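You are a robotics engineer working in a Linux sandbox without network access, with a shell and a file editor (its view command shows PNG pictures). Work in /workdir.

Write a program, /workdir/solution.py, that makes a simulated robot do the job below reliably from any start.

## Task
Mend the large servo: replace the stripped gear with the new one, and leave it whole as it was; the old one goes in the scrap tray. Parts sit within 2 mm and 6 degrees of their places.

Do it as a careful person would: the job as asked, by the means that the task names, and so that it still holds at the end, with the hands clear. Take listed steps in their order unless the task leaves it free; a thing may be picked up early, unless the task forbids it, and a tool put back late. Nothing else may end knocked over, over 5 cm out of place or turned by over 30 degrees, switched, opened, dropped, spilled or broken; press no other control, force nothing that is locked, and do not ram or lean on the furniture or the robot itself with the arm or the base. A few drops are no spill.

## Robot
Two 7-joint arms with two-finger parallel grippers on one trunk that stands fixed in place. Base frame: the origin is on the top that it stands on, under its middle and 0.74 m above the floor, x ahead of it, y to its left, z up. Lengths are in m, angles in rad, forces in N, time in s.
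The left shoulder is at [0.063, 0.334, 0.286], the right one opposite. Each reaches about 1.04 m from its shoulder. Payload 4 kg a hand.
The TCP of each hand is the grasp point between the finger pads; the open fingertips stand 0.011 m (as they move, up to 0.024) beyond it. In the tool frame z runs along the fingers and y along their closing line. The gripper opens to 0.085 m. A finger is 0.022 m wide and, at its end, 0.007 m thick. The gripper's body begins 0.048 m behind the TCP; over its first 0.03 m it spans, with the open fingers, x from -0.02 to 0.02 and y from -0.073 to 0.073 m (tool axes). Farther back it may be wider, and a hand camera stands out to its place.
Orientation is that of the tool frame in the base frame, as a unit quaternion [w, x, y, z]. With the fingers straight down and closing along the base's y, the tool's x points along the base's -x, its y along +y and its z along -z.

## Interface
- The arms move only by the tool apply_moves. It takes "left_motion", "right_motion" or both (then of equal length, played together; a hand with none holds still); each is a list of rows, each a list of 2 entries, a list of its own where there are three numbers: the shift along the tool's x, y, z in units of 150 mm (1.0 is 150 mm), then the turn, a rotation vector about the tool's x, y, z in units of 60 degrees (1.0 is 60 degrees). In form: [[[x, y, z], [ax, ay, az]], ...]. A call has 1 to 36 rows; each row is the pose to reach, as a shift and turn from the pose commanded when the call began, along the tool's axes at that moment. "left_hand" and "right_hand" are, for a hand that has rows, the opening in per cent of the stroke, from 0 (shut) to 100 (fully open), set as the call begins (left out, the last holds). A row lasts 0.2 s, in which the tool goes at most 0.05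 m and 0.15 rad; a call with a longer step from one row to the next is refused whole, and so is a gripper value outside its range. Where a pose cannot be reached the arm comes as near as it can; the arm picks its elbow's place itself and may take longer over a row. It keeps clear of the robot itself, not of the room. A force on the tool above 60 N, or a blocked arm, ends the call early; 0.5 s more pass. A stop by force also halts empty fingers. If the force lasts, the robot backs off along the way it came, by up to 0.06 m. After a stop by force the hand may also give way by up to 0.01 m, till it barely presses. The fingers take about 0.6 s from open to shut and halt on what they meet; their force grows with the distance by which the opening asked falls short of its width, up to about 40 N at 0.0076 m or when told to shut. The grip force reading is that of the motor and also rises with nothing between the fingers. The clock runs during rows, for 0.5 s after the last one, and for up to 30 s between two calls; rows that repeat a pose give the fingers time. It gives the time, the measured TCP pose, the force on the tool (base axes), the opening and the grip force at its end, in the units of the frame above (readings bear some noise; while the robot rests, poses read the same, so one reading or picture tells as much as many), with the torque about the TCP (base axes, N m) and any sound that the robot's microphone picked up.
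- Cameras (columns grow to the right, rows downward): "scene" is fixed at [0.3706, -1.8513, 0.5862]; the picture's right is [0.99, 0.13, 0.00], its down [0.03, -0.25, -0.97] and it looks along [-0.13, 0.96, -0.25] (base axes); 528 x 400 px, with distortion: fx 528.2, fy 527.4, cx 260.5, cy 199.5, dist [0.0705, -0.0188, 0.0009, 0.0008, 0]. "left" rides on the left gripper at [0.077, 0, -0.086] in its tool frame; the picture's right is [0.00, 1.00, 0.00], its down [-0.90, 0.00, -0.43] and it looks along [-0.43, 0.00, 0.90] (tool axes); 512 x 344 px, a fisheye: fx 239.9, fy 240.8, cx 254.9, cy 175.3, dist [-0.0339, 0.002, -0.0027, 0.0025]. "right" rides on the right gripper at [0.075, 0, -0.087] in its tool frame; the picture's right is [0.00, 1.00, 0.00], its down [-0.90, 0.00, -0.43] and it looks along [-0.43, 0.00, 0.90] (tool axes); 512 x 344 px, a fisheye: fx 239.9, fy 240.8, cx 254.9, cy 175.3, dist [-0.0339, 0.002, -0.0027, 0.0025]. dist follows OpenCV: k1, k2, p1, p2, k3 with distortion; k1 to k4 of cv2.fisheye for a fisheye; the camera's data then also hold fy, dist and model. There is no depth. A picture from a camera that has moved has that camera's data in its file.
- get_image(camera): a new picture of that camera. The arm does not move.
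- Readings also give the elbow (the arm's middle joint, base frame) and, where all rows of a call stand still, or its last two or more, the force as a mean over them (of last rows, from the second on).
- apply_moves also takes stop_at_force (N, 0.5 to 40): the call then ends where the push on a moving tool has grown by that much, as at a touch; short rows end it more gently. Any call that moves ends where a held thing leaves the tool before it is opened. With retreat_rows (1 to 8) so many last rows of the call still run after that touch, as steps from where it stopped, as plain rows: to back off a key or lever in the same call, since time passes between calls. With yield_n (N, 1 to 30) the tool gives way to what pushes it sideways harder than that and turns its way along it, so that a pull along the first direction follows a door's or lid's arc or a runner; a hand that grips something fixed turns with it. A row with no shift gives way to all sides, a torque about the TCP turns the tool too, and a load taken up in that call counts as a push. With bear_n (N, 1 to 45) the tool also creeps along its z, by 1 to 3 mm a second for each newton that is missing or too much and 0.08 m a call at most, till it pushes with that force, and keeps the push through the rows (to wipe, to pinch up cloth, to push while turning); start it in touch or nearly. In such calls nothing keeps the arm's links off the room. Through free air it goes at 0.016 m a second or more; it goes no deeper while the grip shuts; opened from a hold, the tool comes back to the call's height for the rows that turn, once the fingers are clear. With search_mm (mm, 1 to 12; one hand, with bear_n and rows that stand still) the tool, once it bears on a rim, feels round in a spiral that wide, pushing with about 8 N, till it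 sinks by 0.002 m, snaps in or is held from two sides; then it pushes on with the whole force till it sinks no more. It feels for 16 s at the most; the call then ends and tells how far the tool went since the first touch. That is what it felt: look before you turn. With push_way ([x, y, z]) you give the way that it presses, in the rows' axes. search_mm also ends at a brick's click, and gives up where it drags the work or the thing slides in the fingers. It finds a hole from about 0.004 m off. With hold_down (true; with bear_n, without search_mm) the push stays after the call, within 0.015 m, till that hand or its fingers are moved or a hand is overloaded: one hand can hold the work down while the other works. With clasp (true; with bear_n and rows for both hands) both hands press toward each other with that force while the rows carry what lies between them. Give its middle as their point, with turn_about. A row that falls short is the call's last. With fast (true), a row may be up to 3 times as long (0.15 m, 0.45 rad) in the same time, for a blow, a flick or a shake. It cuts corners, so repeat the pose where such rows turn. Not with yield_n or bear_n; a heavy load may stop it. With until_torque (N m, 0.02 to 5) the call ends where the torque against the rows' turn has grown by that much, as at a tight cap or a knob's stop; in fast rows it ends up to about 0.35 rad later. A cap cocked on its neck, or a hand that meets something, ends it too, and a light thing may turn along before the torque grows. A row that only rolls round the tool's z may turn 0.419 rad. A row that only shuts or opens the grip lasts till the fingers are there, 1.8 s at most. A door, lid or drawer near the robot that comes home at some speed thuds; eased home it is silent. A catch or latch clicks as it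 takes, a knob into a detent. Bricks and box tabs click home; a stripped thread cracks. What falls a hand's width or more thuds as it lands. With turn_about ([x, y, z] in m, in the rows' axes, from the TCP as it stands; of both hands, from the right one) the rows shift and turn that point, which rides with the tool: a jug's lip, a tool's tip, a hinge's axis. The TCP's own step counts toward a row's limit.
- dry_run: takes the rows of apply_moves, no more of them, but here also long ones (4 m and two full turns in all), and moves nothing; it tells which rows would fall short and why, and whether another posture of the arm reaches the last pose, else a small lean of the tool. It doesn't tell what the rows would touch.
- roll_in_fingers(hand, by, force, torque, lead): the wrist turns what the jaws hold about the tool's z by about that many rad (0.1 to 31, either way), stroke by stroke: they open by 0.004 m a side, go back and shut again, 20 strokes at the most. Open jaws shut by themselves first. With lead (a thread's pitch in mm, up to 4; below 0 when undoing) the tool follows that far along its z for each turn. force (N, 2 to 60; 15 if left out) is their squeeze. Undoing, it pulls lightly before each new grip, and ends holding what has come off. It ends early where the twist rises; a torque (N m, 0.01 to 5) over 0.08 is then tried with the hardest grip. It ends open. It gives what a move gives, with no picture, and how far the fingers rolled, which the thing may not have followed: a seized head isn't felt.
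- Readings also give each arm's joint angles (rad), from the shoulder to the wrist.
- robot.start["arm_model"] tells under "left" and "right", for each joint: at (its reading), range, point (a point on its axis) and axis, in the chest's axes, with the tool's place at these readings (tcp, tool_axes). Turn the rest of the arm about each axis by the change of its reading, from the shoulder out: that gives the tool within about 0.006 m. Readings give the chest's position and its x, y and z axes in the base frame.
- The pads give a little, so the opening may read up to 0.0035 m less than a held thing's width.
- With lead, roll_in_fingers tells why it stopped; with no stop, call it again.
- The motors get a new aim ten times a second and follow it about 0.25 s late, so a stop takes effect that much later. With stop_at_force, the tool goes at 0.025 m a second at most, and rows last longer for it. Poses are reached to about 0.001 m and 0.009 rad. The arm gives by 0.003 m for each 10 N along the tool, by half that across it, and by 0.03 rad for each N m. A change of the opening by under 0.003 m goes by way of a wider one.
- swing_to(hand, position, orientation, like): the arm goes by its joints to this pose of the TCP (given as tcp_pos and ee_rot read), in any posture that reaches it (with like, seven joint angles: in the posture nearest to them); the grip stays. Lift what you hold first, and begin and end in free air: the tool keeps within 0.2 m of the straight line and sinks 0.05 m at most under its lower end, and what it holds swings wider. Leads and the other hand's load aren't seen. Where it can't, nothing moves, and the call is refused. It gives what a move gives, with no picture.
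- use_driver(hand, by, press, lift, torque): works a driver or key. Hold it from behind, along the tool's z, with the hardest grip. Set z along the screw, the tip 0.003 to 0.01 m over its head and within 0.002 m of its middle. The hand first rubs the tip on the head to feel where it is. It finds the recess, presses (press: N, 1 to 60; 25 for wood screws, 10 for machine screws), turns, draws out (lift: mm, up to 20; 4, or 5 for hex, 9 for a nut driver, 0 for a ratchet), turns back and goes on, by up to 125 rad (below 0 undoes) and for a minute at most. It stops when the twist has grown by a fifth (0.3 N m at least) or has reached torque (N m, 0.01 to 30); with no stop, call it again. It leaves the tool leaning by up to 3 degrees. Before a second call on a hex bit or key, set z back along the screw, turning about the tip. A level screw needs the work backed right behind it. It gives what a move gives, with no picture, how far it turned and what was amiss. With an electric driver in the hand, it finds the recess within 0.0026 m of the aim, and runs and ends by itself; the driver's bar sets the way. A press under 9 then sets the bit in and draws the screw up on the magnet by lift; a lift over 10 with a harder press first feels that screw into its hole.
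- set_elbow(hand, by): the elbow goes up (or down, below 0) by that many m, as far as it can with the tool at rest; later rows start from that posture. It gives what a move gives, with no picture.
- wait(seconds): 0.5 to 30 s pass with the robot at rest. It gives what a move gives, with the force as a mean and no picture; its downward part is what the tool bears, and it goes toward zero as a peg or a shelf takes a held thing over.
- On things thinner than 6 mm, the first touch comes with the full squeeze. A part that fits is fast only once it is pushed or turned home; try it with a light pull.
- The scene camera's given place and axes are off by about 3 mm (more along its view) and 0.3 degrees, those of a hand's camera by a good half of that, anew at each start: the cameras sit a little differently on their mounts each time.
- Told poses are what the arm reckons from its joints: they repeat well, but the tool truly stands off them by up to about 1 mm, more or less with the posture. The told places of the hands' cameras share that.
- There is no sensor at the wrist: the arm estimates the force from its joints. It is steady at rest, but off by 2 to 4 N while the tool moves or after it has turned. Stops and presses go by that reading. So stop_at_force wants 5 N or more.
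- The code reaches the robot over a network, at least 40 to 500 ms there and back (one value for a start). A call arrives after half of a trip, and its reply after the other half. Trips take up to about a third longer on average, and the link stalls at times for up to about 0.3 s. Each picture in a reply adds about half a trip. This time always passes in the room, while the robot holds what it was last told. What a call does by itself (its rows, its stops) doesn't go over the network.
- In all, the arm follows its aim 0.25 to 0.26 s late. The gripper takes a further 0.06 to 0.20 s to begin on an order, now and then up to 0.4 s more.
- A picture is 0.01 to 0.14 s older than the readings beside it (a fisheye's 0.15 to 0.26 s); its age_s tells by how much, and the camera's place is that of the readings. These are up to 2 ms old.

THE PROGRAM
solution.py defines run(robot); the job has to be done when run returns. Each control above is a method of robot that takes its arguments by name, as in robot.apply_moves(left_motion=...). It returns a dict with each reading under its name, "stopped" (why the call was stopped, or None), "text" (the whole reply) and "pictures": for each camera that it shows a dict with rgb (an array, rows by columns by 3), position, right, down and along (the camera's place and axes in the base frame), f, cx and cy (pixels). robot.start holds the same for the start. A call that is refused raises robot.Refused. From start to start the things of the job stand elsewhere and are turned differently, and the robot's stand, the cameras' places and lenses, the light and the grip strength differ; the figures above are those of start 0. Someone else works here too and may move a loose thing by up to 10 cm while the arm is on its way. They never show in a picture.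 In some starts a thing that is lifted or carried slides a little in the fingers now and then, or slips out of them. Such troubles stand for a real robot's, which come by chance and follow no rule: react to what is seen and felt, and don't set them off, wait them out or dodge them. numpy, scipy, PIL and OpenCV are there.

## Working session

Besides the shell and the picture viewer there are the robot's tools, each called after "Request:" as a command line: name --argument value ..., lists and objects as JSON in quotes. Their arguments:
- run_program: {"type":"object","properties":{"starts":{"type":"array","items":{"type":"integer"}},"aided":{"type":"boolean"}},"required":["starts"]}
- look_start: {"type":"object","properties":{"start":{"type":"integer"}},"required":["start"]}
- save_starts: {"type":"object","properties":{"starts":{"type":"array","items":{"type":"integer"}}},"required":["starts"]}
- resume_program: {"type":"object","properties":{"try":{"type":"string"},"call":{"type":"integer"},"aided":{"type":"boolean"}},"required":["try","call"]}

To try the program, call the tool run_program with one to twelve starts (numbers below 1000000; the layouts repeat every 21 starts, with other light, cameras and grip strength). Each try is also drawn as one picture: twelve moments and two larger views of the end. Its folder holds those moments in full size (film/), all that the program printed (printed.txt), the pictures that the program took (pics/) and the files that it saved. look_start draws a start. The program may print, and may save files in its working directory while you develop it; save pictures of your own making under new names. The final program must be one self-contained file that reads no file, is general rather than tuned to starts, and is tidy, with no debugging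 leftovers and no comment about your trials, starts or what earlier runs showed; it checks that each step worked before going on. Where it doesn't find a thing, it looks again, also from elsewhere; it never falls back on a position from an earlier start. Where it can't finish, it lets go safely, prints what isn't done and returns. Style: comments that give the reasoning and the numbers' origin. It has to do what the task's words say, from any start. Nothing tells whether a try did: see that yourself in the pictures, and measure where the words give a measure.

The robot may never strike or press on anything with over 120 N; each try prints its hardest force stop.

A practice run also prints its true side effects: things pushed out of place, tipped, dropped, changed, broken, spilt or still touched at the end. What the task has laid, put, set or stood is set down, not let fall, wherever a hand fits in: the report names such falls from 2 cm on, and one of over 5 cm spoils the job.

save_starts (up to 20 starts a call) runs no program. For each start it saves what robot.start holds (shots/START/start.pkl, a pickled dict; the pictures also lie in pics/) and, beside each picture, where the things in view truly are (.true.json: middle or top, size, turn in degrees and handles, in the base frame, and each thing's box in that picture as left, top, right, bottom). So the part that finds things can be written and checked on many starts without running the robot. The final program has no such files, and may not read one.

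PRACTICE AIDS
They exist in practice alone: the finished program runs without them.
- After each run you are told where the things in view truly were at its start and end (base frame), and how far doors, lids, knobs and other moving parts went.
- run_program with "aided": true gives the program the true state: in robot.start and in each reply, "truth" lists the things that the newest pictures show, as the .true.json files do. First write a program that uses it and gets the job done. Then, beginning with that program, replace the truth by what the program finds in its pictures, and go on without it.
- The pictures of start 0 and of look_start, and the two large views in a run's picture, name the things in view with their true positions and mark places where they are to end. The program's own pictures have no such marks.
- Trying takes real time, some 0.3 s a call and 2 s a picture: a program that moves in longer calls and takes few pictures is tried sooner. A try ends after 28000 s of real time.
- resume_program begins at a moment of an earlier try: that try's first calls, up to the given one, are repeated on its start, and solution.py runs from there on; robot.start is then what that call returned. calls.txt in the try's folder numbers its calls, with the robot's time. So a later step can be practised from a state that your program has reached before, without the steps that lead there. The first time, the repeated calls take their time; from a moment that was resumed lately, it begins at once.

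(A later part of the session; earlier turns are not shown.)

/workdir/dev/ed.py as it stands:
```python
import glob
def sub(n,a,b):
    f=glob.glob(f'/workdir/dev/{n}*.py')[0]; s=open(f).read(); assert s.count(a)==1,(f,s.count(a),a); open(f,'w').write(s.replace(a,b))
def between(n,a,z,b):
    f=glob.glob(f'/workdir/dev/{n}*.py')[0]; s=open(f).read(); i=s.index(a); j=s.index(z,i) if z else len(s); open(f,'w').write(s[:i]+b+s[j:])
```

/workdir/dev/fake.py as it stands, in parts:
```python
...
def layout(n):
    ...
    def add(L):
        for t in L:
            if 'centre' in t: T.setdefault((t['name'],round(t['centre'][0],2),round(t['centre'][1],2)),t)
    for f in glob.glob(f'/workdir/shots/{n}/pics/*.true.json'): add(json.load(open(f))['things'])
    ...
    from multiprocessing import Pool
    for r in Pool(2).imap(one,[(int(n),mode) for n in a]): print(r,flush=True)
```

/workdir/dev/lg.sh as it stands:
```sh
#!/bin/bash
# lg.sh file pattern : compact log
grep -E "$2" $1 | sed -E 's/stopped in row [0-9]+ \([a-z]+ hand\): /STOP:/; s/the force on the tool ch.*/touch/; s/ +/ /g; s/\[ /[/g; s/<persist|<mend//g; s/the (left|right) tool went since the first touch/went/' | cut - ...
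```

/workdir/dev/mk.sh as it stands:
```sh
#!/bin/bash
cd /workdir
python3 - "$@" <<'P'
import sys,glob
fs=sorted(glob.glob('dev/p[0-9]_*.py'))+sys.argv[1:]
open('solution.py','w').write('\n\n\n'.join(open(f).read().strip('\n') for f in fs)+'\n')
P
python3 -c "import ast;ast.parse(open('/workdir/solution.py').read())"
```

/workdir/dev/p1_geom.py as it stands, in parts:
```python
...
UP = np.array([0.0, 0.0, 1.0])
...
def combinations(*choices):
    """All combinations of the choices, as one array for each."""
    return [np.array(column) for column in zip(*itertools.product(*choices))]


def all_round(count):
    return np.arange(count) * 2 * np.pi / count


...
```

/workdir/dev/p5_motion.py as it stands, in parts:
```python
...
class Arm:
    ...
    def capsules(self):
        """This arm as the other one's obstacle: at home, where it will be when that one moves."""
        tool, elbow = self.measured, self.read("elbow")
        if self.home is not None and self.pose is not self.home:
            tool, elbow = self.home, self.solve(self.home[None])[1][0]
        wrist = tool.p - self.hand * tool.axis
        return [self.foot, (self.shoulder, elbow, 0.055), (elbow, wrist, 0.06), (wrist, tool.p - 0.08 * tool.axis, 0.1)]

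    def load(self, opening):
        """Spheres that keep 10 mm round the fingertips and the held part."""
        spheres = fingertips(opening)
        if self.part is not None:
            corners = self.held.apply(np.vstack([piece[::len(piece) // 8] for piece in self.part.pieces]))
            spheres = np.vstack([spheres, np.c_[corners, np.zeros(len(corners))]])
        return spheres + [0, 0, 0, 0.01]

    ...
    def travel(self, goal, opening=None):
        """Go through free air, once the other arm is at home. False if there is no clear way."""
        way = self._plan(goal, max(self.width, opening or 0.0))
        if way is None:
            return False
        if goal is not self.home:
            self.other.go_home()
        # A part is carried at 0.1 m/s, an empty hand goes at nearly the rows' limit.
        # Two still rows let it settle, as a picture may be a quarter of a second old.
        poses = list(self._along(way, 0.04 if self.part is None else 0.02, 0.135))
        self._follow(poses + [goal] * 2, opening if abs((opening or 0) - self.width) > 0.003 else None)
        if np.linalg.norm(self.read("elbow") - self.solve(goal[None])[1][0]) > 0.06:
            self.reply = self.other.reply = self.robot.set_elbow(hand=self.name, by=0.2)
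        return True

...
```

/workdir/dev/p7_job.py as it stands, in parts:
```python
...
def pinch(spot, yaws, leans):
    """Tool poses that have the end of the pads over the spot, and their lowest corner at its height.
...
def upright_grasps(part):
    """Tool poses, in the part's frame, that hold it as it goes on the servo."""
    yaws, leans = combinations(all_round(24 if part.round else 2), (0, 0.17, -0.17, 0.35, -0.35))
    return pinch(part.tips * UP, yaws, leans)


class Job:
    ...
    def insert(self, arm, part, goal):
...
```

View /workdir/runs/011_start106/film.png

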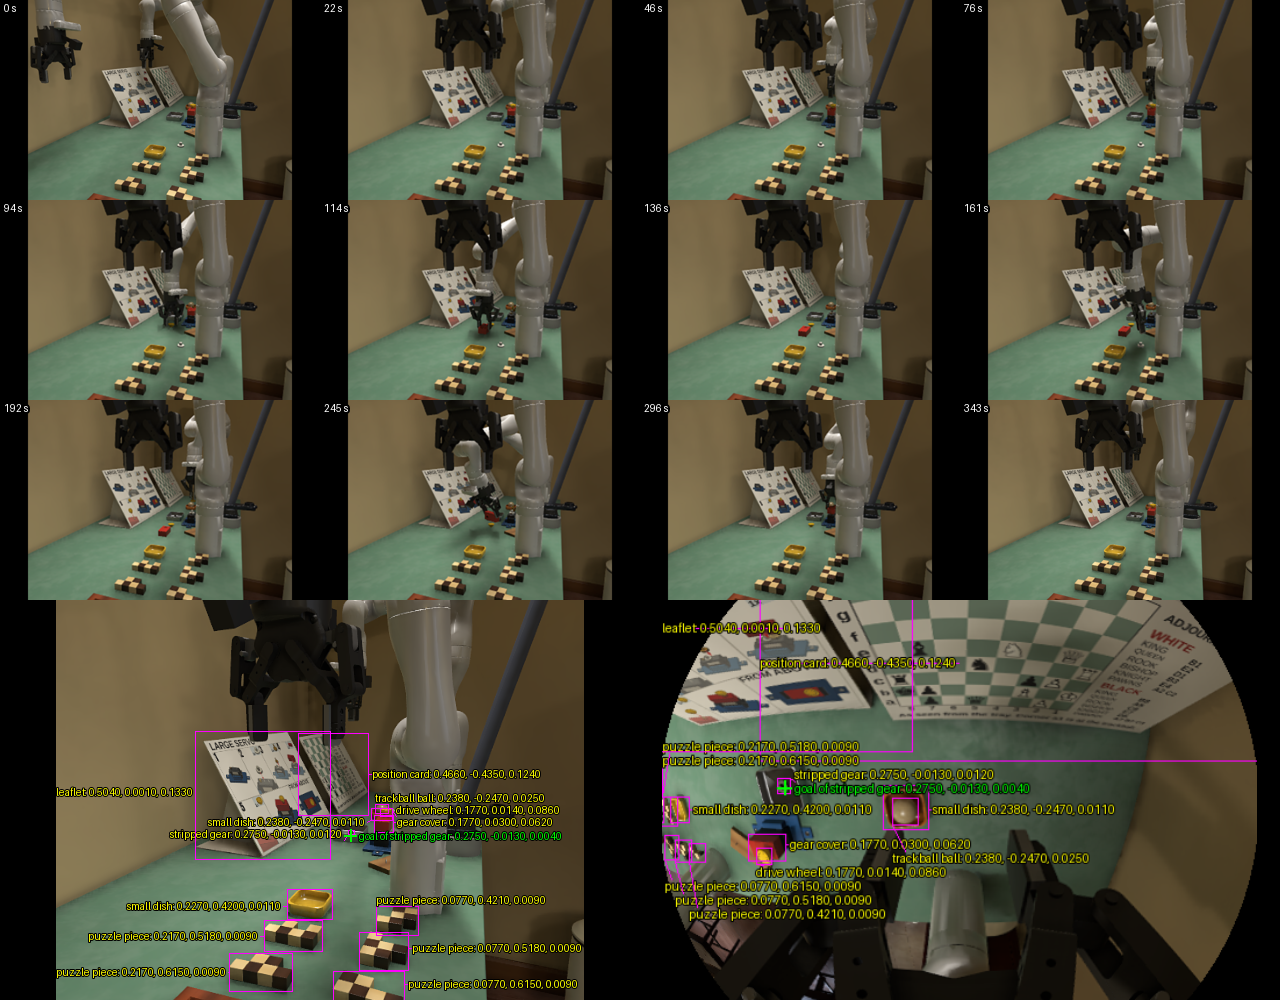

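```bash
cd /workdir && cat runs/011_start106/printed.txt | cut -c1-400 | head -30; dev/lg.sh runs/011_start106/log.txt "." 170 | sed -n 1,140p
```

```text
Trying again: the gear cover slipped out of the fingers.
Done.
[1 6s] l travel<survey<prepare 29 [360. 330.1 320.7] yaw 0.0 tilt 179.8 err [-0.1 0.2 0.7] F [2. 0.5 0.8] w 85.0 elb 7
[2 13s] r travel<survey<prepare 29 [359.9 -329.6 320. ] yaw 0.1 tilt 179.8 err [-0.2 0.5 0. ] F [1.8 -2.8 -0.8] w 85.0 elb 6
[3 13s] look 0 left
[4 13s] look 1 right
[5 16s] l travel<survey<prepare 11 [200.1 87.3 319.8] yaw -60.0 tilt 179.8 err [-0. -0.1 -0.2] F [1.4 0.1 0.4] w 85.0 elb 3
[6 16s] look 2 left
[7 22s] l travel<go_home<travel 23 [150. 668.2 319.9] yaw 75.0 tilt 179.9 err [-0.7 0.2 -0.1] F [0.8 0.3 0.5] w 85.0 elb 39
[8 25s] r travel<survey<prepare 11 [200.2 -87.1 320.4] yaw 60.2 tilt 180.0 err [0.1 0.5 0.4] F [1.9 -2.9 -1.6] w 85.0 elb 5
[9 25s] look 3 right
[10 28s] r travel<look_at<look_round 13 [109.2 50.1 150.4] yaw 89.9 tilt 179.9 err [-0.8 0.1 0.4] F [1. -1.3 -0.1] w 85.0 elb 76
[11 30s] set_elbow [1.215, 0.401, -0.295, 1.943, 0.154, 0.822, -0.023] [0.1095, 0.05, 0.1506] []
[12 30s] look 4 right
[13 34s] r travel<look_at<look_round 18 [152.4 34.1 191.5] yaw -150.1 tilt 166.0 err [0.3 0.2 0.5] F [-0.8 0.3 0.5] w 85.0 elb 76
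[14 36s] set_elbow [1.119, 0.246, -0.438, 2.058, 0.452, 0.778, 1.812] [0.1522, 0.0343, 0.1911] []
[15 36s] look 5 right
[15 36s] servo [178.1 31.8 0. ] yaw -89.9 tilt 0.0 TRUE [0.177, 0.03, 0.062] z [0.049, 0.075] yaw -90.0 tilt 0
[16 38s] r travel<look_at<calibrate 4 [178. 32.3 150.4] yaw -150.1 tilt 179.9 err [-0.1 0.5 0.4] F [-2.5 0.1 -0.4] w 85.0 elb 62
[17 39s] set_elbow [1.119, 0.384, -0.175, 1.955, 0.089, 0.808, 2.321] [0.1779, 0.0324, 0.1502] []
[18 39s] look 6 right
[19 46s] r travel<look_at<calibrate 30 [177.8 31.9 149.9] yaw 0.2 tilt 179.8 err [-0.3 0.1 -0.1] F [1.1 -2.2 0.6] w 85.0 elb 93
[20 47s] set_elbow [1.703, 0.412, 0.609, 1.976, -0.316, 0.846, -0.918] [0.1777, 0.0321, 0.15] []
[21 47s] look 7 right
[21 47s] calibrated right [-3.6 0.8 2.1] [178.1 31.2 0. ] yaw -90.0 tilt 0.0 TRUE [0.177, 0.03, 0.062] z [0.049, 0.075] yaw -90.0 tilt 0
[22 49s] r travel<look_at<look_round 6 [279.7 -14.5 145.1] yaw -29.9 tilt 179.8 err [-0.3 0.5 0.1] F [0.9 -3. -1.1] w 85.0 elb 92
[23 50s] set_elbow [1.377, 0.422, 0.564, 1.969, -0.302, 0.834, -1.169] [0.2798, -0.0143, 0.1453] []
[24 50s] look 8 right
[25 55s] r travel<look_at<look_round 18 [279.9 -14.7 144.7] yaw 90.0 tilt 179.8 err [-0.1 0.3 -0.3] F [-0.4 -2.5 -1.4] w 85.0 elb 4
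[26 55s] look 9 right
[26 55s] best_fit scrap tray [276.2 -11.7 0. ] yaw 92.1 tilt 0.0 match 0.93 TRUE [0.275, -0.013, 0.012] z [0.0, 0.024] yaw 92.0 tilt 0
[27 58s] r travel<look_at<look_round 11 [234.2 325.3 94.8] yaw 90.2 tilt 179.7 err [-0.8 0.3 -0.2] F [1.9 -1.9 -0.3] w 85.0 elb 5
[28 58s] look 10 right
[29 63s] r travel<look_at<look_round 18 [182.3 314.6 92.4] yaw -30.1 tilt 165.8 err [-0.9 0.1 0. ] F [1.3 -4.2 -0.8] w 85.0 elb 38
[30 63s] look 11 right
[31 70s] r travel<look_at<look_round 35 [200.2 264.3 95.3] yaw -150.0 tilt 179.9 err [0.2 -0.1 0.3] F [-0.7 -0.1 -1.2] w 85.0 elb 96
[32 72s] set_elbow [1.216, 0.923, -0.265, 1.129, 0.234, 1.117, 2.182] [0.1994, 0.2648, 0.0948] []
[33 72s] look 12 right
[33 72s] best_fit new gear [161.6 322.6 1.9] yaw -61.0 tilt 2.9 match 0.85 TRUE [0.161, 0.321, 0.008] z [0.0, 0.016] yaw 45.0 tilt 0
[33 72s] found new gear [161.3 323.1 0. ] yaw -61.0 tilt 0.0 TRUE [0.161, 0.321, 0.008] z [0.0, 0.016] yaw 45.0 tilt 0
[33 72s] STEP lay_ready drive wheel cpu 5
[34 75s] r travel<pick<take 9 [178. 15.8 157.1] yaw 164.9 tilt 179.7 err [-0.1 0.6 0.1] F [-1.7 -0.2 -0.6] w 48.4 elb 21
[35 75s] look 13 right
[36 76s] r slide<pick<take 2 [177.9 15.2 137.2] yaw 164.9 tilt 179.6 err [-0.2 -0. 0.2] F [-0.7 0.1 -0.8] w 48.4 elb 22
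[37 78s] r feel<pick<take 6 [177.8 15.1 107.1] yaw 164.9 tilt 179.6 err [-0.3 -0.1 0.1] F [-0.3 -2.1 1.6] w 48.0 elb 19
[38 79s] r set_fingers<pick<take 3 [177.8 15.1 107.3] yaw 164.9 tilt 179.6 err [-0.3 -0.1 0.3] F [-0.3 -2.3 1.9] w 27.7 elb 20
[39 82s] r slide<pick<take 14 [177.6 16. 118.1] yaw 164.9 tilt 179.6 err [-0.5 0.8 0.1] F [-0.2 -1.4 0.5] w 27.7 elb 19 heard: pop
[40 85s] r slide<pick<take 8 [178.3 15.6 157.9] yaw 164.9 tilt 179.7 err [0.2 0.4 0.9] F [1.1 -0.4 1.6] w 27.7 elb 19
[41 88s] r travel<lay_down<park 10 [259.4 120.6 79.3] yaw 135.3 tilt 179.9 err [-0.4 0.4 -0. ] F [0.2 -1.2 0.2] w 27.7 elb 2
[42 90s] r feel<lay_down<park 8 [259.2 120.3 41.4] yaw 135.3 tilt 179.9 err [-0.6 0.1 0.1] F [0.5 -0.1 1.9] w 27.3 elb 1
[43 92s] r feel<lay_down<park 9 [259.6 120.6 29.2] yaw 135.3 tilt 179.9 err [-0.2 0.4 -0. ] F [-1.1 -0.2 1.8] w 27.3 elb 1 STOP:touch
[44 94s] r set_fingers<let_go<lay_down 3 [259.6 120.7 29.1] yaw 135.3 tilt 179.9 err [-0.2 0.5 -0.1] F [-1.1 -0.2 1.1] w 47.2 elb 1
[45 95s] r slide<let_go<lay_down 5 [259.4 120.2 79.3] yaw 135.3 tilt 179.9 err [-0.4 -0. 0.1] F [0.1 -0.4 -1.6] w 47.2 elb 2
[45 95s] STEP lay_ready gear cover cpu 5
[46 97s] r travel<pick<take 8 [176.9 31.4 130.1] yaw 90.2 tilt 179.9 err [-1.2 0.2 0.1] F [1.9 -1.9 -1.3] w 56.2 elb 28
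[47 97s] look 14 right
[48 98s] r slide<pick<take 2 [177.4 31.6 110.5] yaw 90.2 tilt 179.7 err [-0.7 0.4 0.5] F [0.1 -1.6 1.5] w 56.2 elb 28
[49 100s] r feel<pick<take 6 [177.2 31.1 79.7] yaw 90.2 tilt 179.7 err [-0.9 -0.1 -0.3] F [1.2 0.1 -1.1] w 56.2 elb 27
[50 102s] r set_fingers<pick<take 3 [176.9 31.5 80.1] yaw 90.2 tilt 179.7 err [-1.2 0.3 0.1] F [1. -0.8 -0.7] w 35.9 elb 28
[51 105s] r slide<pick<take 14 [178. 31.8 91. ] yaw 90.2 tilt 179.7 err [-0.1 0.6 0. ] F [1.3 -0.1 -2.5] w 35.9 elb 28 heard: pop
[52 107s] r slide<pick<take 8 [177.9 31.6 129.9] yaw 90.2 tilt 179.9 err [-0.2 0.4 -0.1] F [1.6 1.5 -2.2] w 35.9 elb 25
[53 112s] r travel<lay_down<park 17 [258.9 220.3 81.6] yaw 90.2 tilt 179.9 err [-1.1 0.1 0.3] F [1.1 0.8 -3.5] w 35.9 elb 34
[54 114s] r feel<lay_down<park 8 [259.6 220.7 43.4] yaw 90.2 tilt 179.9 err [-0.4 0.5 0.1] F [-0.5 -0.1 -0.1] w 35.9 elb 34
[55 116s] r feel<lay_down<park 9 [259.4 220.2 31.4] yaw 90.2 tilt 179.8 err [-0.6 0. -0. ] F [0.4 -0.4 2.6] w 35.9 elb 33 STOP:touch
[56 118s] r set_fingers<let_go<lay_down 3 [259.4 220.2 31.4] yaw 90.2 tilt 179.8 err [-0.6 0. -0. ] F [0.3 0. 2.3] w 56.2 elb 33
[57 119s] r slide<let_go<lay_down 5 [259.4 220.3 81.8] yaw 90.2 tilt 179.8 err [-0.6 0.1 0.4] F [0.8 -0.3 -2. ] w 56.2 elb 31
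[57 119s] STEP lay_ready output gear cpu 6
[58 121s] r travel<pick<take 8 [177.8 15.6 144.6] yaw 90.2 tilt 179.9 err [-0.3 0.4 0.1] F [0.5 -1.1 0.2] w 28.1 elb 22
[59 121s] look 15 right
[60 123s] r slide<pick<take 2 [178. 15.3 124.4] yaw 90.2 tilt 179.8 err [-0.1 0.1 -0.1] F [0.9 0. 1.1] w 28.1 elb 22
[61 124s] r feel<pick<take 6 [177.5 15.8 94.5] yaw 90.2 tilt 179.8 err [-0.6 0.6 0. ] F [-2.7 -0.1 -0.7] w 28.1 elb 26
[62 126s] r set_fingers<pick<take 3 [177.5 15.8 94.6] yaw 90.2 tilt 179.8 err [-0.6 0.6 0.1] F [-2.8 -0.1 -0.2] w 8.6 elb 26
[63 129s] r slide<pick<take 11 [177.9 16.1 145.5] yaw 90.2 tilt 179.9 err [-0.2 0.9 1. ] F [-0.2 -0.2 -0.7] w 8.6 elb 23
[64 131s] r travel<lay_down<park 9 [119.4 -79.1 93.2] yaw 90.2 tilt 179.8 err [-0.6 0.3 0.6] F [-1.1 -0.3 0.1] w 8.6 elb 14
[65 133s] r feel<lay_down<park 8 [119.6 -79.4 55.2] yaw 90.2 tilt 179.9 err [-0.4 0. 0.6] F [0.1 0.4 0.1] w 8.6 elb 10
[66 136s] r feel<lay_down<park 9 [119.7 -78.4 42.4] yaw 90.2 tilt 179.8 err [-0.3 1. -0. ] F [0.7 0.8 -1.5] w 8.6 elb 8 STOP:touch
[67 137s] r set_fingers<let_go<lay_down 3 [119.7 -78.4 42.3] yaw 90.2 tilt 179.8 err [-0.3 1. -0.1] F [0.9 0.8 -1.7] w 28.9 elb 8
[68 139s] r slide<let_go<lay_down 5 [119.7 -79.2 93. ] yaw 90.2 tilt 179.9 err [-0.3 0.2 0.6] F [0.4 1.1 -3.4] w 29.3 elb 13
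[68 139s] STEP scrap stripped gear cpu 6
[69 141s] r travel<pick<take 6 [178.1 35.1 133.8] yaw 90.2 tilt 179.9 err [0. 0.9 -0.2] F [0.2 -0.7 -0.6] w 28.9 elb 21
[70 141s] look 16 right
[71 142s] r slide<pick<take 2 [178.2 34.5 114.2] yaw 90.1 tilt 179.9 err [0.1 0.3 0.2] F [0.8 -0.6 -1.5] w 28.9 elb 21
[72 144s] r feel<pick<take 6 [177.8 34.7 84.3] yaw 90.1 tilt 179.9 err [-0.3 0.5 0.3] F [-0.3 0.7 1.3] w 28.9 elb 20
[73 145s] r set_fingers<pick<take 3 [177.7 34.7 84.3] yaw 90.1 tilt 179.9 err [-0.4 0.5 0.3] F [-0.3 1.2 1.1] w 10.1 elb 20
[74 148s] r slide<pick<take 11 [177.4 34.3 134.1] yaw 90.1 tilt 179.9 err [-0.7 0.1 0.1] F [-0.7 -0.1 0.3] w 10.1 elb 18
[75 150s] r travel<lay_down<scrap 8 [276. -10.9 86.1] yaw 60.1 tilt 179.9 err [-0.4 0.4 -0.2] F [-0.1 1.2 0.4] w 10.1 elb 43
[76 150s] look 17 right holding [275.7 -11.3 53.8] yaw -119.9 tilt 0.0 TRUE [0.275, -0.012, 0.062] z [0.054, 0.07] yaw -120.0 tilt 0
[76 150s] confirm scrap tray True [275.8 -11.7 0. ] yaw 92.3 tilt 0.0 match 0.95 TRUE [0.275, -0.013, 0.012] z [0.0, 0.024] yaw 92.0 tilt 0
[77 153s] r feel<lay_down<scrap 8 [276. -11.1 47.9] yaw 60.1 tilt 179.8 err [-0.4 0.2 -0.4] F [-0.1 -2.6 0.5] w 10.1 elb 40
[78 155s] r feel<lay_down<scrap 9 [276.3 -11.5 36.2] yaw 60.1 tilt 179.9 err [-0.1 -0.2 -0. ] F [-1.6 1.1 0.1] w 10.1 elb 38 STOP:touch
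[79 156s] r set_fingers<let_go<lay_down 3 [276.3 -11.5 36.2] yaw 60.1 tilt 179.9 err [-0.1 -0.2 -0. ] F [-1.6 1.1 -0.5] w 30.4 elb 38
[80 158s] r slide<let_go<lay_down 5 [275.8 -11.3 86.2] yaw 60.1 tilt 179.9 err [-0.6 0. -0. ] F [0.2 1.1 -0.4] w 30.4 elb 41
[80 158s] STEP mount new gear cpu 6
[81 161s] r travel<pick<mount 11 [162.4 324.5 83.2] yaw 29.2 tilt 170.3 err [-0.2 0.7 -0.3] F [2.8 0.9 -1.1] w 30.4 elb 29
[82 161s] look 18 right
[82 161s] confirm new gear True [162.1 321.7 0. ] yaw -61.0 tilt 0.0 match 0.67 TRUE [0.161, 0.321, 0.008] z [0.0, 0.016] yaw 45.0 tilt 0
[83 162s] r slide<pick<mount 2 [163. 322.9 63.2] yaw 29.2 tilt 170.3 err [-0.3 0.5 -0.3] F [0.5 0.1 -0.2] w 30.4 elb 31
[84 164s] r feel<pick<mount 6 [162.9 322.8 32.9] yaw 29.2 tilt 170.1 err [-0.4 0.4 -0.6] F [-0.6 1. 1.3] w 30.4 elb 35
[85 166s] r set_fingers<pick<mount 3 [163. 322.9 33.3] yaw 29.2 tilt 170.2 err [-0.3 0.5 -0.2] F [-0.3 1.3 2.3] w 10.5 elb 34
[86 168s] r slide<pick<mount 10 [162.8 323. 83.4] yaw 29.2 tilt 170.2 err [-0.5 0.6 -0.1] F [2.6 1.4 0. ] w 10.5 elb 31
[87 172s] r travel<mount 17 [177.8 36.3 135.3] yaw 75.1 tilt 170.0 err [-0.5 0.7 -0. ] F [1. 3.8 -0.4] w 10.5 elb 37
[88 172s] look 19 right holding [177.5 34.8 102. ] yaw -15.2 tilt 0.2 TRUE [0.177, 0.034, 0.11] z [0.102, 0.118] yaw 91.0 tilt 0
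[88 172s] insert new gear [178.3 35.6 85.3] yaw 75.3 tilt 170.2
[89 174s] r slide<insert<mount 5 [177.7 36.1 104.8] yaw 75.1 tilt 170.0 err [-0.6 0.5 -0.5] F [0.7 0.8 0.3] w 10.5 elb 36
[90 175s] r slide<insert<mount 1 [179.2 35.2 104.9] yaw 75.1 tilt 170.0 err [0.2 0.1 -0.4] F [0.9 0.8 0.7] w 10.5 elb 37
[91 178s] r feel<down<insert 13 [178.2 35.6 84.8] yaw 75.1 tilt 170.0 err [-0.8 0.5 -0. ] F [-0.5 -1.1 2.3] w 10.5 elb 40 STOP:touch
[92 179s] r set_fingers<let_go<mount 3 [178.2 35.6 84.8] yaw 75.1 tilt 170.0 err [-0.8 0.5 -0. ] F [0.1 -0.7 1.7] w 30.4 elb 40
[93 181s] r slide<let_go<mount 5 [178.3 35.2 135.6] yaw 75.1 tilt 170.1 err [-0.7 0.1 0.8] F [-1. 0.8 -0.4] w 30.4 elb 36
[93 181s] STEP mount output gear cpu 7
[94 183s] r travel<pick<mount 6 [119.6 -79.3 93.2] yaw 89.8 tilt 179.8 err [-0. -0.3 0.7] F [-0.9 0.7 0.8] w 30.4 elb 12
[95 183s] look 20 right
[95 183s] confirm output gear True [119.9 -78.9 0. ] yaw -90.0 tilt 0.0 match 0.94 TRUE [0.119, -0.08, 0.017] z [0.0, 0.034] yaw -90.0 tilt 0
[96 184s] r slide<pick<mount 2 [119.5 -79. 72.5] yaw 89.8 tilt 179.9 err [-0.4 -0.1 0. ] F [-2.5 2. -0.4] w 30.4 elb 11
[97 186s] r feel<pick<mount 6 [119.7 -78.3 42.7] yaw 89.9 tilt 179.8 err [-0.2 0.6 0.2] F [1.3 0.3 -0.3] w 30.4 elb 6
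[98 187s] r set_fingers<pick<mount 3 [119.7 -78.4 42.8] yaw 89.9 tilt 179.9 err [-0.2 0.5 0.3] F [1.5 -0.1 -0.3] w 8.6 elb 6
[99 190s] r slide<pick<mount 10 [119.6 -79.1 92.5] yaw 89.8 tilt 179.9 err [-0.3 -0.2 0. ] F [2.3 -0.3 0.4] w 8.6 elb 15
[100 192s] r travel<mount 9 [178. 16. 144.6] yaw 89.8 tilt 179.9 err [-0.1 0.3 -0.2] F [2.8 -1.1 -0.2] w 8.6 elb 18
[101 192s] look 21 right holding [178.1 15.5 101.8] yaw -90.0 tilt 0.2 TRUE [0.178, 0.015, 0.119] z [0.102, 0.136] yaw -90.0 tilt 0
[101 192s] insert output gear [178.1 15.7 94.8] yaw 89.9 tilt 179.9
[102 194s] r slide<insert<mount 6 [177. 15.9 111. ] yaw 89.8 tilt 179.9 err [-1.1 0.2 0.2] F [0.3 -2.3 1.1] w 8.6 elb 20
[103 195s] r slide<insert<mount 1 [178.1 16.2 110.8] yaw 89.8 tilt 179.9 err [-1.2 0.7 0. ] F [1.3 -2.4 0. ] w 8.6 elb 19
[104 197s] r feel<down<insert 11 [178.9 16.2 105.3] yaw 89.8 tilt 179.9 err [-0.4 0.7 -0. ] F [0.2 0.4 -0.2] w 8.6 elb 24 STOP:touch
[105 206s] r search<insert<mount 5 [176.3 14.7 94.4] yaw 89.5 tilt 178.5 err [0. 0. 0.] F [-0.9 1.7 0.8] w 8.6 elb 21 went: [-0.0014, -0.0014, -0.0002] STOP:it sank and b
[106 207s] r set_fingers<let_go<mount 3 [176.2 14.8 94.4] yaw 89.5 tilt 178.5 err [-0.1 0.1 0. ] F [-0.9 1.8 0.9] w 28.9 elb 22
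[107 209s] r slide<let_go<mount 5 [176.2 14.2 145.1] yaw 89.5 tilt 178.5 err [-0.1 -0.5 0.7] F [0.4 1.9 -0.4] w 28.9 elb 18
[107 209s] STEP mount gear cover cpu 8
[108 211s] r travel<pick<mount 8 [258.4 220.1 81. ] yaw 89.8 tilt 179.9 err [-0.9 0.1 0. ] F [0.8 2.3 -0.6] w 56.2 elb 25
[109 211s] look 22 right
[109 211s] confirm gear cover True [259.7 219.4 -0. ] yaw -90.0 tilt 0.0 match 0.97 TRUE [0.259, 0.218, 0.013] z [0.0, 0.026] yaw -90.0 tilt 0
[110 212s] r slide<pick<mount 2 [259.4 219.5 61.1] yaw 89.8 tilt 179.8 err [-0.3 0.1 0.1] F [0.8 2. 0.5] w 56.2 elb 24
[111 214s] r feel<pick<mount 6 [259. 219.4 31. ] yaw 89.8 tilt 179.8 err [-0.7 0. -0. ] F [-1.4 -0.3 -1.3] w 56.2 elb 23
[112 216s] r set_fingers<pick<mount 3 [259.1 219.5 31.2] yaw 89.8 tilt 179.8 err [-0.6 0.1 0.2] F [-1.7 -0.3 -1.4] w 35.9 elb 23
[113 218s] r slide<pick<mount 10 [258.9 219.5 81.2] yaw 89.8 tilt 179.8 err [-0.8 0.1 0.2] F [0.2 0.1 -2. ] w 35.9 elb 26
[114 220s] TROUBLE the gear cover slipped out of the fingers | ['STOP:the held thing left the tool; the commanded pose is now the measured one']
[115 222s] r travel<look_at<look_round 4 [260.9 220.2 94.4] yaw 90.0 tilt 179.8 err [0.9 0.2 -0.6] F [-2.2 -2.5 -0.7] w 85.0 elb 21
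[116 222s] look 23 right
[117 225s] r travel<look_at<look_round 14 [260.7 221. 94.6] yaw 179.7 tilt 180.0 err [0.7 1. -0.4] F [-2.8 0.6 -1.8] w 85.0 elb 42
[118 225s] look 24 right
[119 232s] r travel<look_at<look_round 30 [260.6 220.5 94.2] yaw -30.1 tilt 179.8 err [0.6 0.5 -0.8] F [-1. -2. -2.2] w 85.0 elb 108
[120 234s] set_elbow [1.335, 0.848, 0.229, 1.269, -0.202, 1.042, -1.604] [0.2605, 0.221, 0.0946] []
[121 234s] look 25 right
[121 234s] best_fit gear cover [235. 165.2 19. ] yaw -29.4 tilt 90.0 match 0.94 TRUE [0.241, 0.176, 0.018] z [0.0, 0.036] yaw -29.0 tilt 90
```

```bash
cd /workdir && python3 - <<'E'
import sys; sys.path.insert(0,'dev')
from ed import *
sub('fake',"Pool(2).imap","Pool(2,maxtasksperchild=1).imap")
sub('fake',"""            if 'centre' in t: T.setdefault""","""            if t['name']=='scrap' and 'top' in t: t=dict(t,name='scrap tray',centre=t['top'],foot_top_z=[0,.024],size=[.1,.08,.024])
            if 'centre' in t: T.setdefault""")
sub('p5',"return [self.foot, (self.shoulder, elbow, 0.055), (elbow, wrist, 0.06), (wrist, tool.p - 0.08 * tool.axis, 0.1)]",
"""return [(self.foot[0], self.shoulder, 0.056), (self.shoulder, elbow, 0.06), (elbow, wrist, 0.06),
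                (wrist, tool.p - 0.08 * tool.axis, 0.1)]""")
sub('p5',"[1][0]) > 0.06:","[1][0]) > 0.09:")
sub('p7',"""    yaws, leans = combinations(all_round(24 if part.round else 2), (0, 0.17, -0.17, 0.35, -0.35))
    return pinch(part.tips * UP, yaws, leans)""","""    yaws, leans, along = combinations(all_round(24 if part.round else 2), (0, 0.17, -0.17, 0.35, -0.35),
                                      (0,) if part.round else (0, 0.012, -0.012))
    return pinch(np.outer(along, [1, 0, 0]) + part.tips * UP, yaws, leans)""")
E
grep -l scrap shots/6/pics/*.true.json; python3 -c "
import json,glob
for f in glob.glob('/workdir/shots/6/pics/*.true.json'):
    print([t for t in json.load(open(f))['things'] if 'scrap' in t['name']])
"; time python3 dev/fake.py $(seq 0 20)
```

```text
shots/6/pics/000_left.true.json
shots/6/pics/000_right.true.json
shots/6/pics/000_scene.true.json
[{'name': 'scrap', 'top': [0.135, -0.009, 0.004], 'size': [0.094, 0.074], 'yaw': 65.0}]
[{'name': 'scrap', 'top': [0.135, -0.009, 0.004], 'size': [0.094, 0.074], 'yaw': 65.0}]
[{'name': 'scrap', 'top': [0.135, -0.009, 0.004], 'size': [0.094, 0.074], 'yaw': 65.0}]
0(0) FAIL 162s cpu 8 pics 19 carries 4 neither hand can get at the new gear. neither hand can get at the new gear. neither hand can get at the new gear. neither hand can get at the new gear. neither hand can get at the new gear. neither hand can get at the new gear. Not done: gave up on the new gear. 
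1(1) OK 250s cpu 7 pics 32 carries 8 Done. 
2(2) OK 255s cpu 6 pics 28 carries 8 Done. 
3(3) FAIL 308s cpu 16 pics 52 carries 5 the fingers shut to 19.2 mm, which isn't the new gear. the new gear is no longer where it was. the new gear is no longer where it was. the new gear is no longer where it was. the new gear is no longer where it was. the new gear is no longer where it was. Not done: gave up on the new gear. 
4(4) OK 237s cpu 7 pics 26 carries 8 Done. 
5(5) OK 245s cpu 6 pics 27 carries 8 Done. 
6(6) OK 248s cpu 9 pics 28 carries 8 Done. 
7(7) OK 265s cpu 10 pics 35 carries 8 the drive wheel is no longer where it was. Done. 
8(8) OK 235s cpu 9 pics 26 carries 8 Done. 
9(9) OK 229s cpu 7 pics 26 carries 8 Done. 
10(10) OK 235s cpu 7 pics 26 carries 8 Done. 
11(11) OK 262s cpu 9 pics 32 carries 9 the fingers shut to 23.8 mm, which isn't the new gear. Done. 
12(12) OK 281s cpu 8 pics 33 carries 9 the drive wheel is no longer where it was. Done. 
13(13) OK 232s cpu 6 pics 26 carries 8 Done. 
14(14) OK 234s cpu 6 pics 26 carries 8 Done. 
15(15) OK 284s cpu 8 pics 29 carries 9 Done. 
16(16) OK 231s cpu 6 pics 26 carries 8 Done. 
17(17) OK 253s cpu 7 pics 27 carries 9 Done. 
18(18) OK 246s cpu 7 pics 27 carries 9 Done. 
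19(19) OK 234s cpu 9 pics 27 carries 8 Done. 
20(20) OK 237s cpu 10 pics 26 carries 8 Done. 
real	1m27.340s
user	2m43.423s
sys	0m5.075s
```

```bash
cd /workdir && dev/mk.sh dev/x_debug.py && dev/lg.sh /tmp/fake/7/log.txt "confirm|TROUBLE|found" | head; dev/lg.sh /tmp/fake/0/log.txt "best_fit|found" | head
```

```text
[25 58s] found new gear [64. 236.8 0. ] yaw -120.3 tilt 0.0 TRUE [0.064, 0.237, 0.0] z yaw 180 tilt 0
[68 134s] confirm scrap tray True [132.9 -146.4 0. ] yaw 121.9 tilt 0.0 match 0.99 TRUE [0.133, -0.146, 0.0] z yaw -58 tilt 0
[74 146s] confirm new gear True [63.9 237.2 0. ] yaw -120.3 tilt 0.0 match 0.93 TRUE [0.064, 0.237, 0.0] z yaw 180 tilt 0
[87 168s] confirm output gear True [139.9 140. 0. ] yaw -90.1 tilt 0.0 match 0.94 TRUE [0.14, 0.14, 0.0] z yaw -90 tilt 0
[100 190s] confirm gear cover True [219.7 -100.3 0. ] yaw -120.0 tilt 0.0 match 0.98 TRUE [0.22, -0.1, 0.0] z yaw -120 tilt 0
[113 210s] confirm drive wheel False [80. 120. 0.] yaw -60.1 tilt 0.0 match 0.17 TRUE [0.08, 0.12, 0.0] z yaw -60 tilt 0
[113 210s] TROUBLE the drive wheel is no longer where it was | ['']
[130 241s] found drive wheel [79.9 119.9 0. ] yaw 179.6 tilt 0.0 TRUE [0.08, 0.12, 0.0] z yaw -60 tilt 0
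[132 242s] confirm drive wheel True [79.8 120.1 0. ] yaw 179.6 tilt 0.0 match 0.96 TRUE [0.08, 0.12, 0.0] z yaw -60 tilt 0
[23 55s] best_fit scrap tray [262. -112.1 0. ] yaw 114.1 tilt 0.0 match 0.98 TRUE [0.262, -0.112, 0.0] z yaw 114 tilt 0
[29 70s] best_fit new gear [74. -227.1 4.4] yaw -0.1 tilt 23.1 match 0.86 TRUE [0.074, -0.227, 0.005] z yaw 180 tilt 22
[29 70s] found new gear [74. -227.1 4.4] yaw -0.1 tilt 23.1 TRUE [0.074, -0.227, 0.005] z yaw 180 tilt 22
```

Request:
run_program --starts '[126,129,137,138]' --aided true

```text
start 126: the program ran to its end; ended at 208 s after 93 calls; force stops 0; side effects: none; picture: runs/014_start126/film.png
truly, at the start (base frame, m): new gear middle [0.071, -0.227, 0.012], turned 65.0 degrees; gear cover middle [0.123, -0.23, 0.062], turned 90.0 degrees; drive wheel middle [0.123, -0.214, 0.086], turned 90.0 degrees; scrap top [0.262, -0.112, 0.004], turned 114.0 degrees; gear holder middle [0.214, -0.41, 0.011], turned 84.0 degrees; puzzle piece middle [0.223, -0.621, 0.009], turned 3.0 degrees; scrap tray middle [0.262, -0.112, 0.012], turned 114.0 degrees
truly, at the end (base frame, m): new gear middle [0.071, -0.227, 0.012], turned 65.0 degrees; output gear middle [0.06, -0.12, 0.017], turned 60.0 degrees; gear cover middle [0.26, -0.28, 0.013], turned 90.0 degrees; drive wheel middle [0.22, -0.22, 0.008], turned 90.0 degrees; stripped gear middle [0.263, -0.112, 0.012], turned 69.0 degrees; scrap top [0.262, -0.112, 0.004], turned 114.0 degrees; scrap tray middle [0.262, -0.112, 0.012], turned 114.0 degrees; trackball ball middle [0.127, 0.027, 0.025], turned -36.0 degrees; small dish middle [0.127, 0.027, 0.011], turned 61.0 degrees; puzzle piece middle [0.223, -0.718, 0.009], turned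 179.0 degrees; puzzle piece middle [0.083, -0.718, 0.009], turned -1.0 degrees; puzzle piece middle [0.223, -0.621, 0.009], turned 3.0 degrees; small dish middle [0.073, -0.62, 0.011], turned 90.0 degrees; gear holder middle [0.214, -0.41, 0.011], turned 84.0 degrees; puzzle piece middle [0.223, -0.815, 0.009], turned 87.0 degrees; puzzle piece middle [0.083, -0.815, 0.009], turned 92.0 degrees
Trying again: neither hand can get at the new gear.
Trying again: neither hand can get at the new gear.
Trying again: neither hand can get at the new gear.
Trying again: neither hand can get at the new gear.
Trying again: neither hand can get at the new gear.
Trying again: neither hand can get at the new gear.
Not done: gave up on the new gear.

start 129: the program ran to its end; ended at 295 s after 144 calls; force stops 0; side effects: none; picture: runs/014_start129/film.png
truly, at the start (base frame, m): new gear middle [0.119, 0.22, 0.02], turned -101.0 degrees; gear cover middle [0.177, 0.03, 0.062], turned -90.0 degrees; drive wheel middle [0.177, 0.014, 0.086], turned -90.0 degrees; scrap top [0.067, -0.151, 0.004], turned -92.0 degrees; leaflet middle [0.461, 0.106, 0.133], turned -91.0 degrees; trackball ball middle [0.246, -0.151, 0.025], turned 167.0 degrees; small dish middle [0.246, -0.151, 0.011], turned -96.0 degrees; small dish middle [0.227, 0.42, 0.011], turned -90.0 degrees; gear holder middle [0.136, 0.198, 0.011], turned -112.0 degrees
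truly, at the end (base frame, m): new gear middle [0.177, 0.033, 0.06], turned -42.0 degrees; gear cover middle [0.177, 0.03, 0.062], turned -90.0 degrees; drive wheel middle [0.177, 0.014, 0.086], turned -90.0 degrees; scrap top [0.067, -0.151, 0.004], turned -92.0 degrees; position card middle [0.466, -0.435, 0.124], turned -90.0 degrees; puzzle piece middle [0.077, 0.615, 0.009], turned -93.0 degrees; puzzle piece middle [0.217, 0.615, 0.009], turned -88.0 degrees; puzzle piece middle [0.217, 0.518, 0.009], turned 179.0 degrees; puzzle piece middle [0.077, 0.518, 0.009], turned -1.0 degrees; trackball ball middle [0.246, -0.151, 0.025], turned 167.0 degrees; small dish middle [0.246, -0.151, 0.011], turned -96.0 degrees; puzzle piece middle [0.077, 0.421, 0.009], turned -177.0 degrees; small dish middle [0.227, 0.42, 0.011], turned -90.0 degrees
Done.

start 137: the program ran to its end; ended at 232 s after 103 calls; force stops 0; side effects: none; picture: runs/014_start137/film.png
truly, at the start (base frame, m): new gear middle [0.124, 0.007, 0.011], turned 0.0 degrees; gear cover middle [0.177, 0.03, 0.062], turned -90.0 degrees; drive wheel middle [0.177, 0.014, 0.086], turned -90.0 degrees; scrap top [0.274, 0.076, 0.004], turned -76.0 degrees; leaflet middle [0.449, 0.009, 0.133], turned -89.0 degrees; trackball ball middle [0.24, -0.15, 0.025], turned -177.0 degrees; scrap tray middle [0.274, 0.076, 0.012], turned -76.0 degrees; small dish middle [0.24, -0.15, 0.011], turned -80.0 degrees; small dish middle [0.227, 0.42, 0.011], turned -90.0 degrees; position card middle [0.466, -0.435, 0.124], turned -90.0 degrees; gear holder middle [0.112, 0.186, 0.011], turned -80.0 degrees
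truly, at the end (base frame, m): new gear middle [0.071, -0.013, 0.008], turned -5.0 degrees; output gear middle [0.12, -0.08, 0.017], turned -90.0 degrees; gear cover middle [0.22, 0.199, 0.013], turned -90.0 degrees; drive wheel middle [0.28, -0.04, 0.008], turned -120.0 degrees; stripped gear middle [0.275, 0.076, 0.012], turned -90.0 degrees; scrap top [0.274, 0.076, 0.004], turned -76.0 degrees; trackball ball middle [0.24, -0.15, 0.025], turned -177.0 degrees; scrap tray middle [0.274, 0.076, 0.012], turned -76.0 degrees; small dish middle [0.24, -0.15, 0.011], turned -80.0 degrees; gear holder middle [0.112, 0.186, 0.011], turned -80.0 degrees; leaflet middle [0.449, 0.009, 0.133], turned -89.0 degrees; puzzle piece middle [0.077, 0.615, 0.009], turned -93.0 degrees; puzzle piece middle [0.217, 0.615, 0.009], turned -88.0 degrees; puzzle piece middle [0.217, 0.518, 0.009], turned 179.0 degrees; puzzle piece middle [0.077, 0.518, 0.009], turned -1.0 degrees; puzzle piece middle [0.077, 0.421, 0.009], turned -177.0 degrees
Trying again: the new gear is no longer where it was.
Trying again: neither hand can get at the new gear.
Trying again: neither hand can get at the new gear.
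Trying again: neither hand can get at the new gear.
Trying again: neither hand can get at the new gear.
Trying again: neither hand can get at the new gear.
Not done: gave up on the new gear.

start 138: the program ran to its end; ended at 288 s after 148 calls; force stops 0; side effects: none; picture: runs/014_start138/film.png
truly, at the start (base frame, m): new gear middle [0.056, 0.134, 0.014], turned 162.0 degrees; gear cover middle [0.127, 0.08, 0.062], turned -90.0 degrees; drive wheel middle [0.127, 0.064, 0.086], turned -90.0 degrees; scrap top [0.144, -0.131, 0.004], turned -71.0 degrees; leaflet middle [0.366, 0.165, 0.133], turned -82.0 degrees; trackball ball middle [0.261, -0.119, 0.025], turned 173.0 degrees; small dish middle [0.177, 0.47, 0.011], turned -90.0 degrees; small dish middle [0.261, -0.119, 0.011], turned -91.0 degrees; puzzle piece middle [0.167, 0.568, 0.009], turned 179.0 degrees; scrap tray middle [0.144, -0.131, 0.012], turned -71.0 degrees
truly, at the end (base frame, m): new gear middle [0.127, 0.083, 0.06], turned -63.0 degrees; gear cover middle [0.127, 0.08, 0.062], turned -90.0 degrees; drive wheel middle [0.127, 0.064, 0.086], turned -90.0 degrees; stripped gear middle [0.143, -0.132, 0.012], turned -102.0 degrees; scrap top [0.144, -0.131, 0.004], turned -71.0 degrees; position card middle [0.416, -0.385, 0.124], turned -90.0 degrees; puzzle piece middle [0.167, 0.665, 0.009], turned -88.0 degrees; puzzle piece middle [0.167, 0.568, 0.009], turned 179.0 degrees; puzzle piece middle [0.027, 0.665, 0.009], turned -93.0 degrees; puzzle piece middle [0.027, 0.568, 0.009], turned -1.0 degrees; small dish middle [0.177, 0.47, 0.011], turned -90.0 degrees; puzzle piece middle [0.027, 0.471, 0.009], turned -177.0 degrees
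Done.
```

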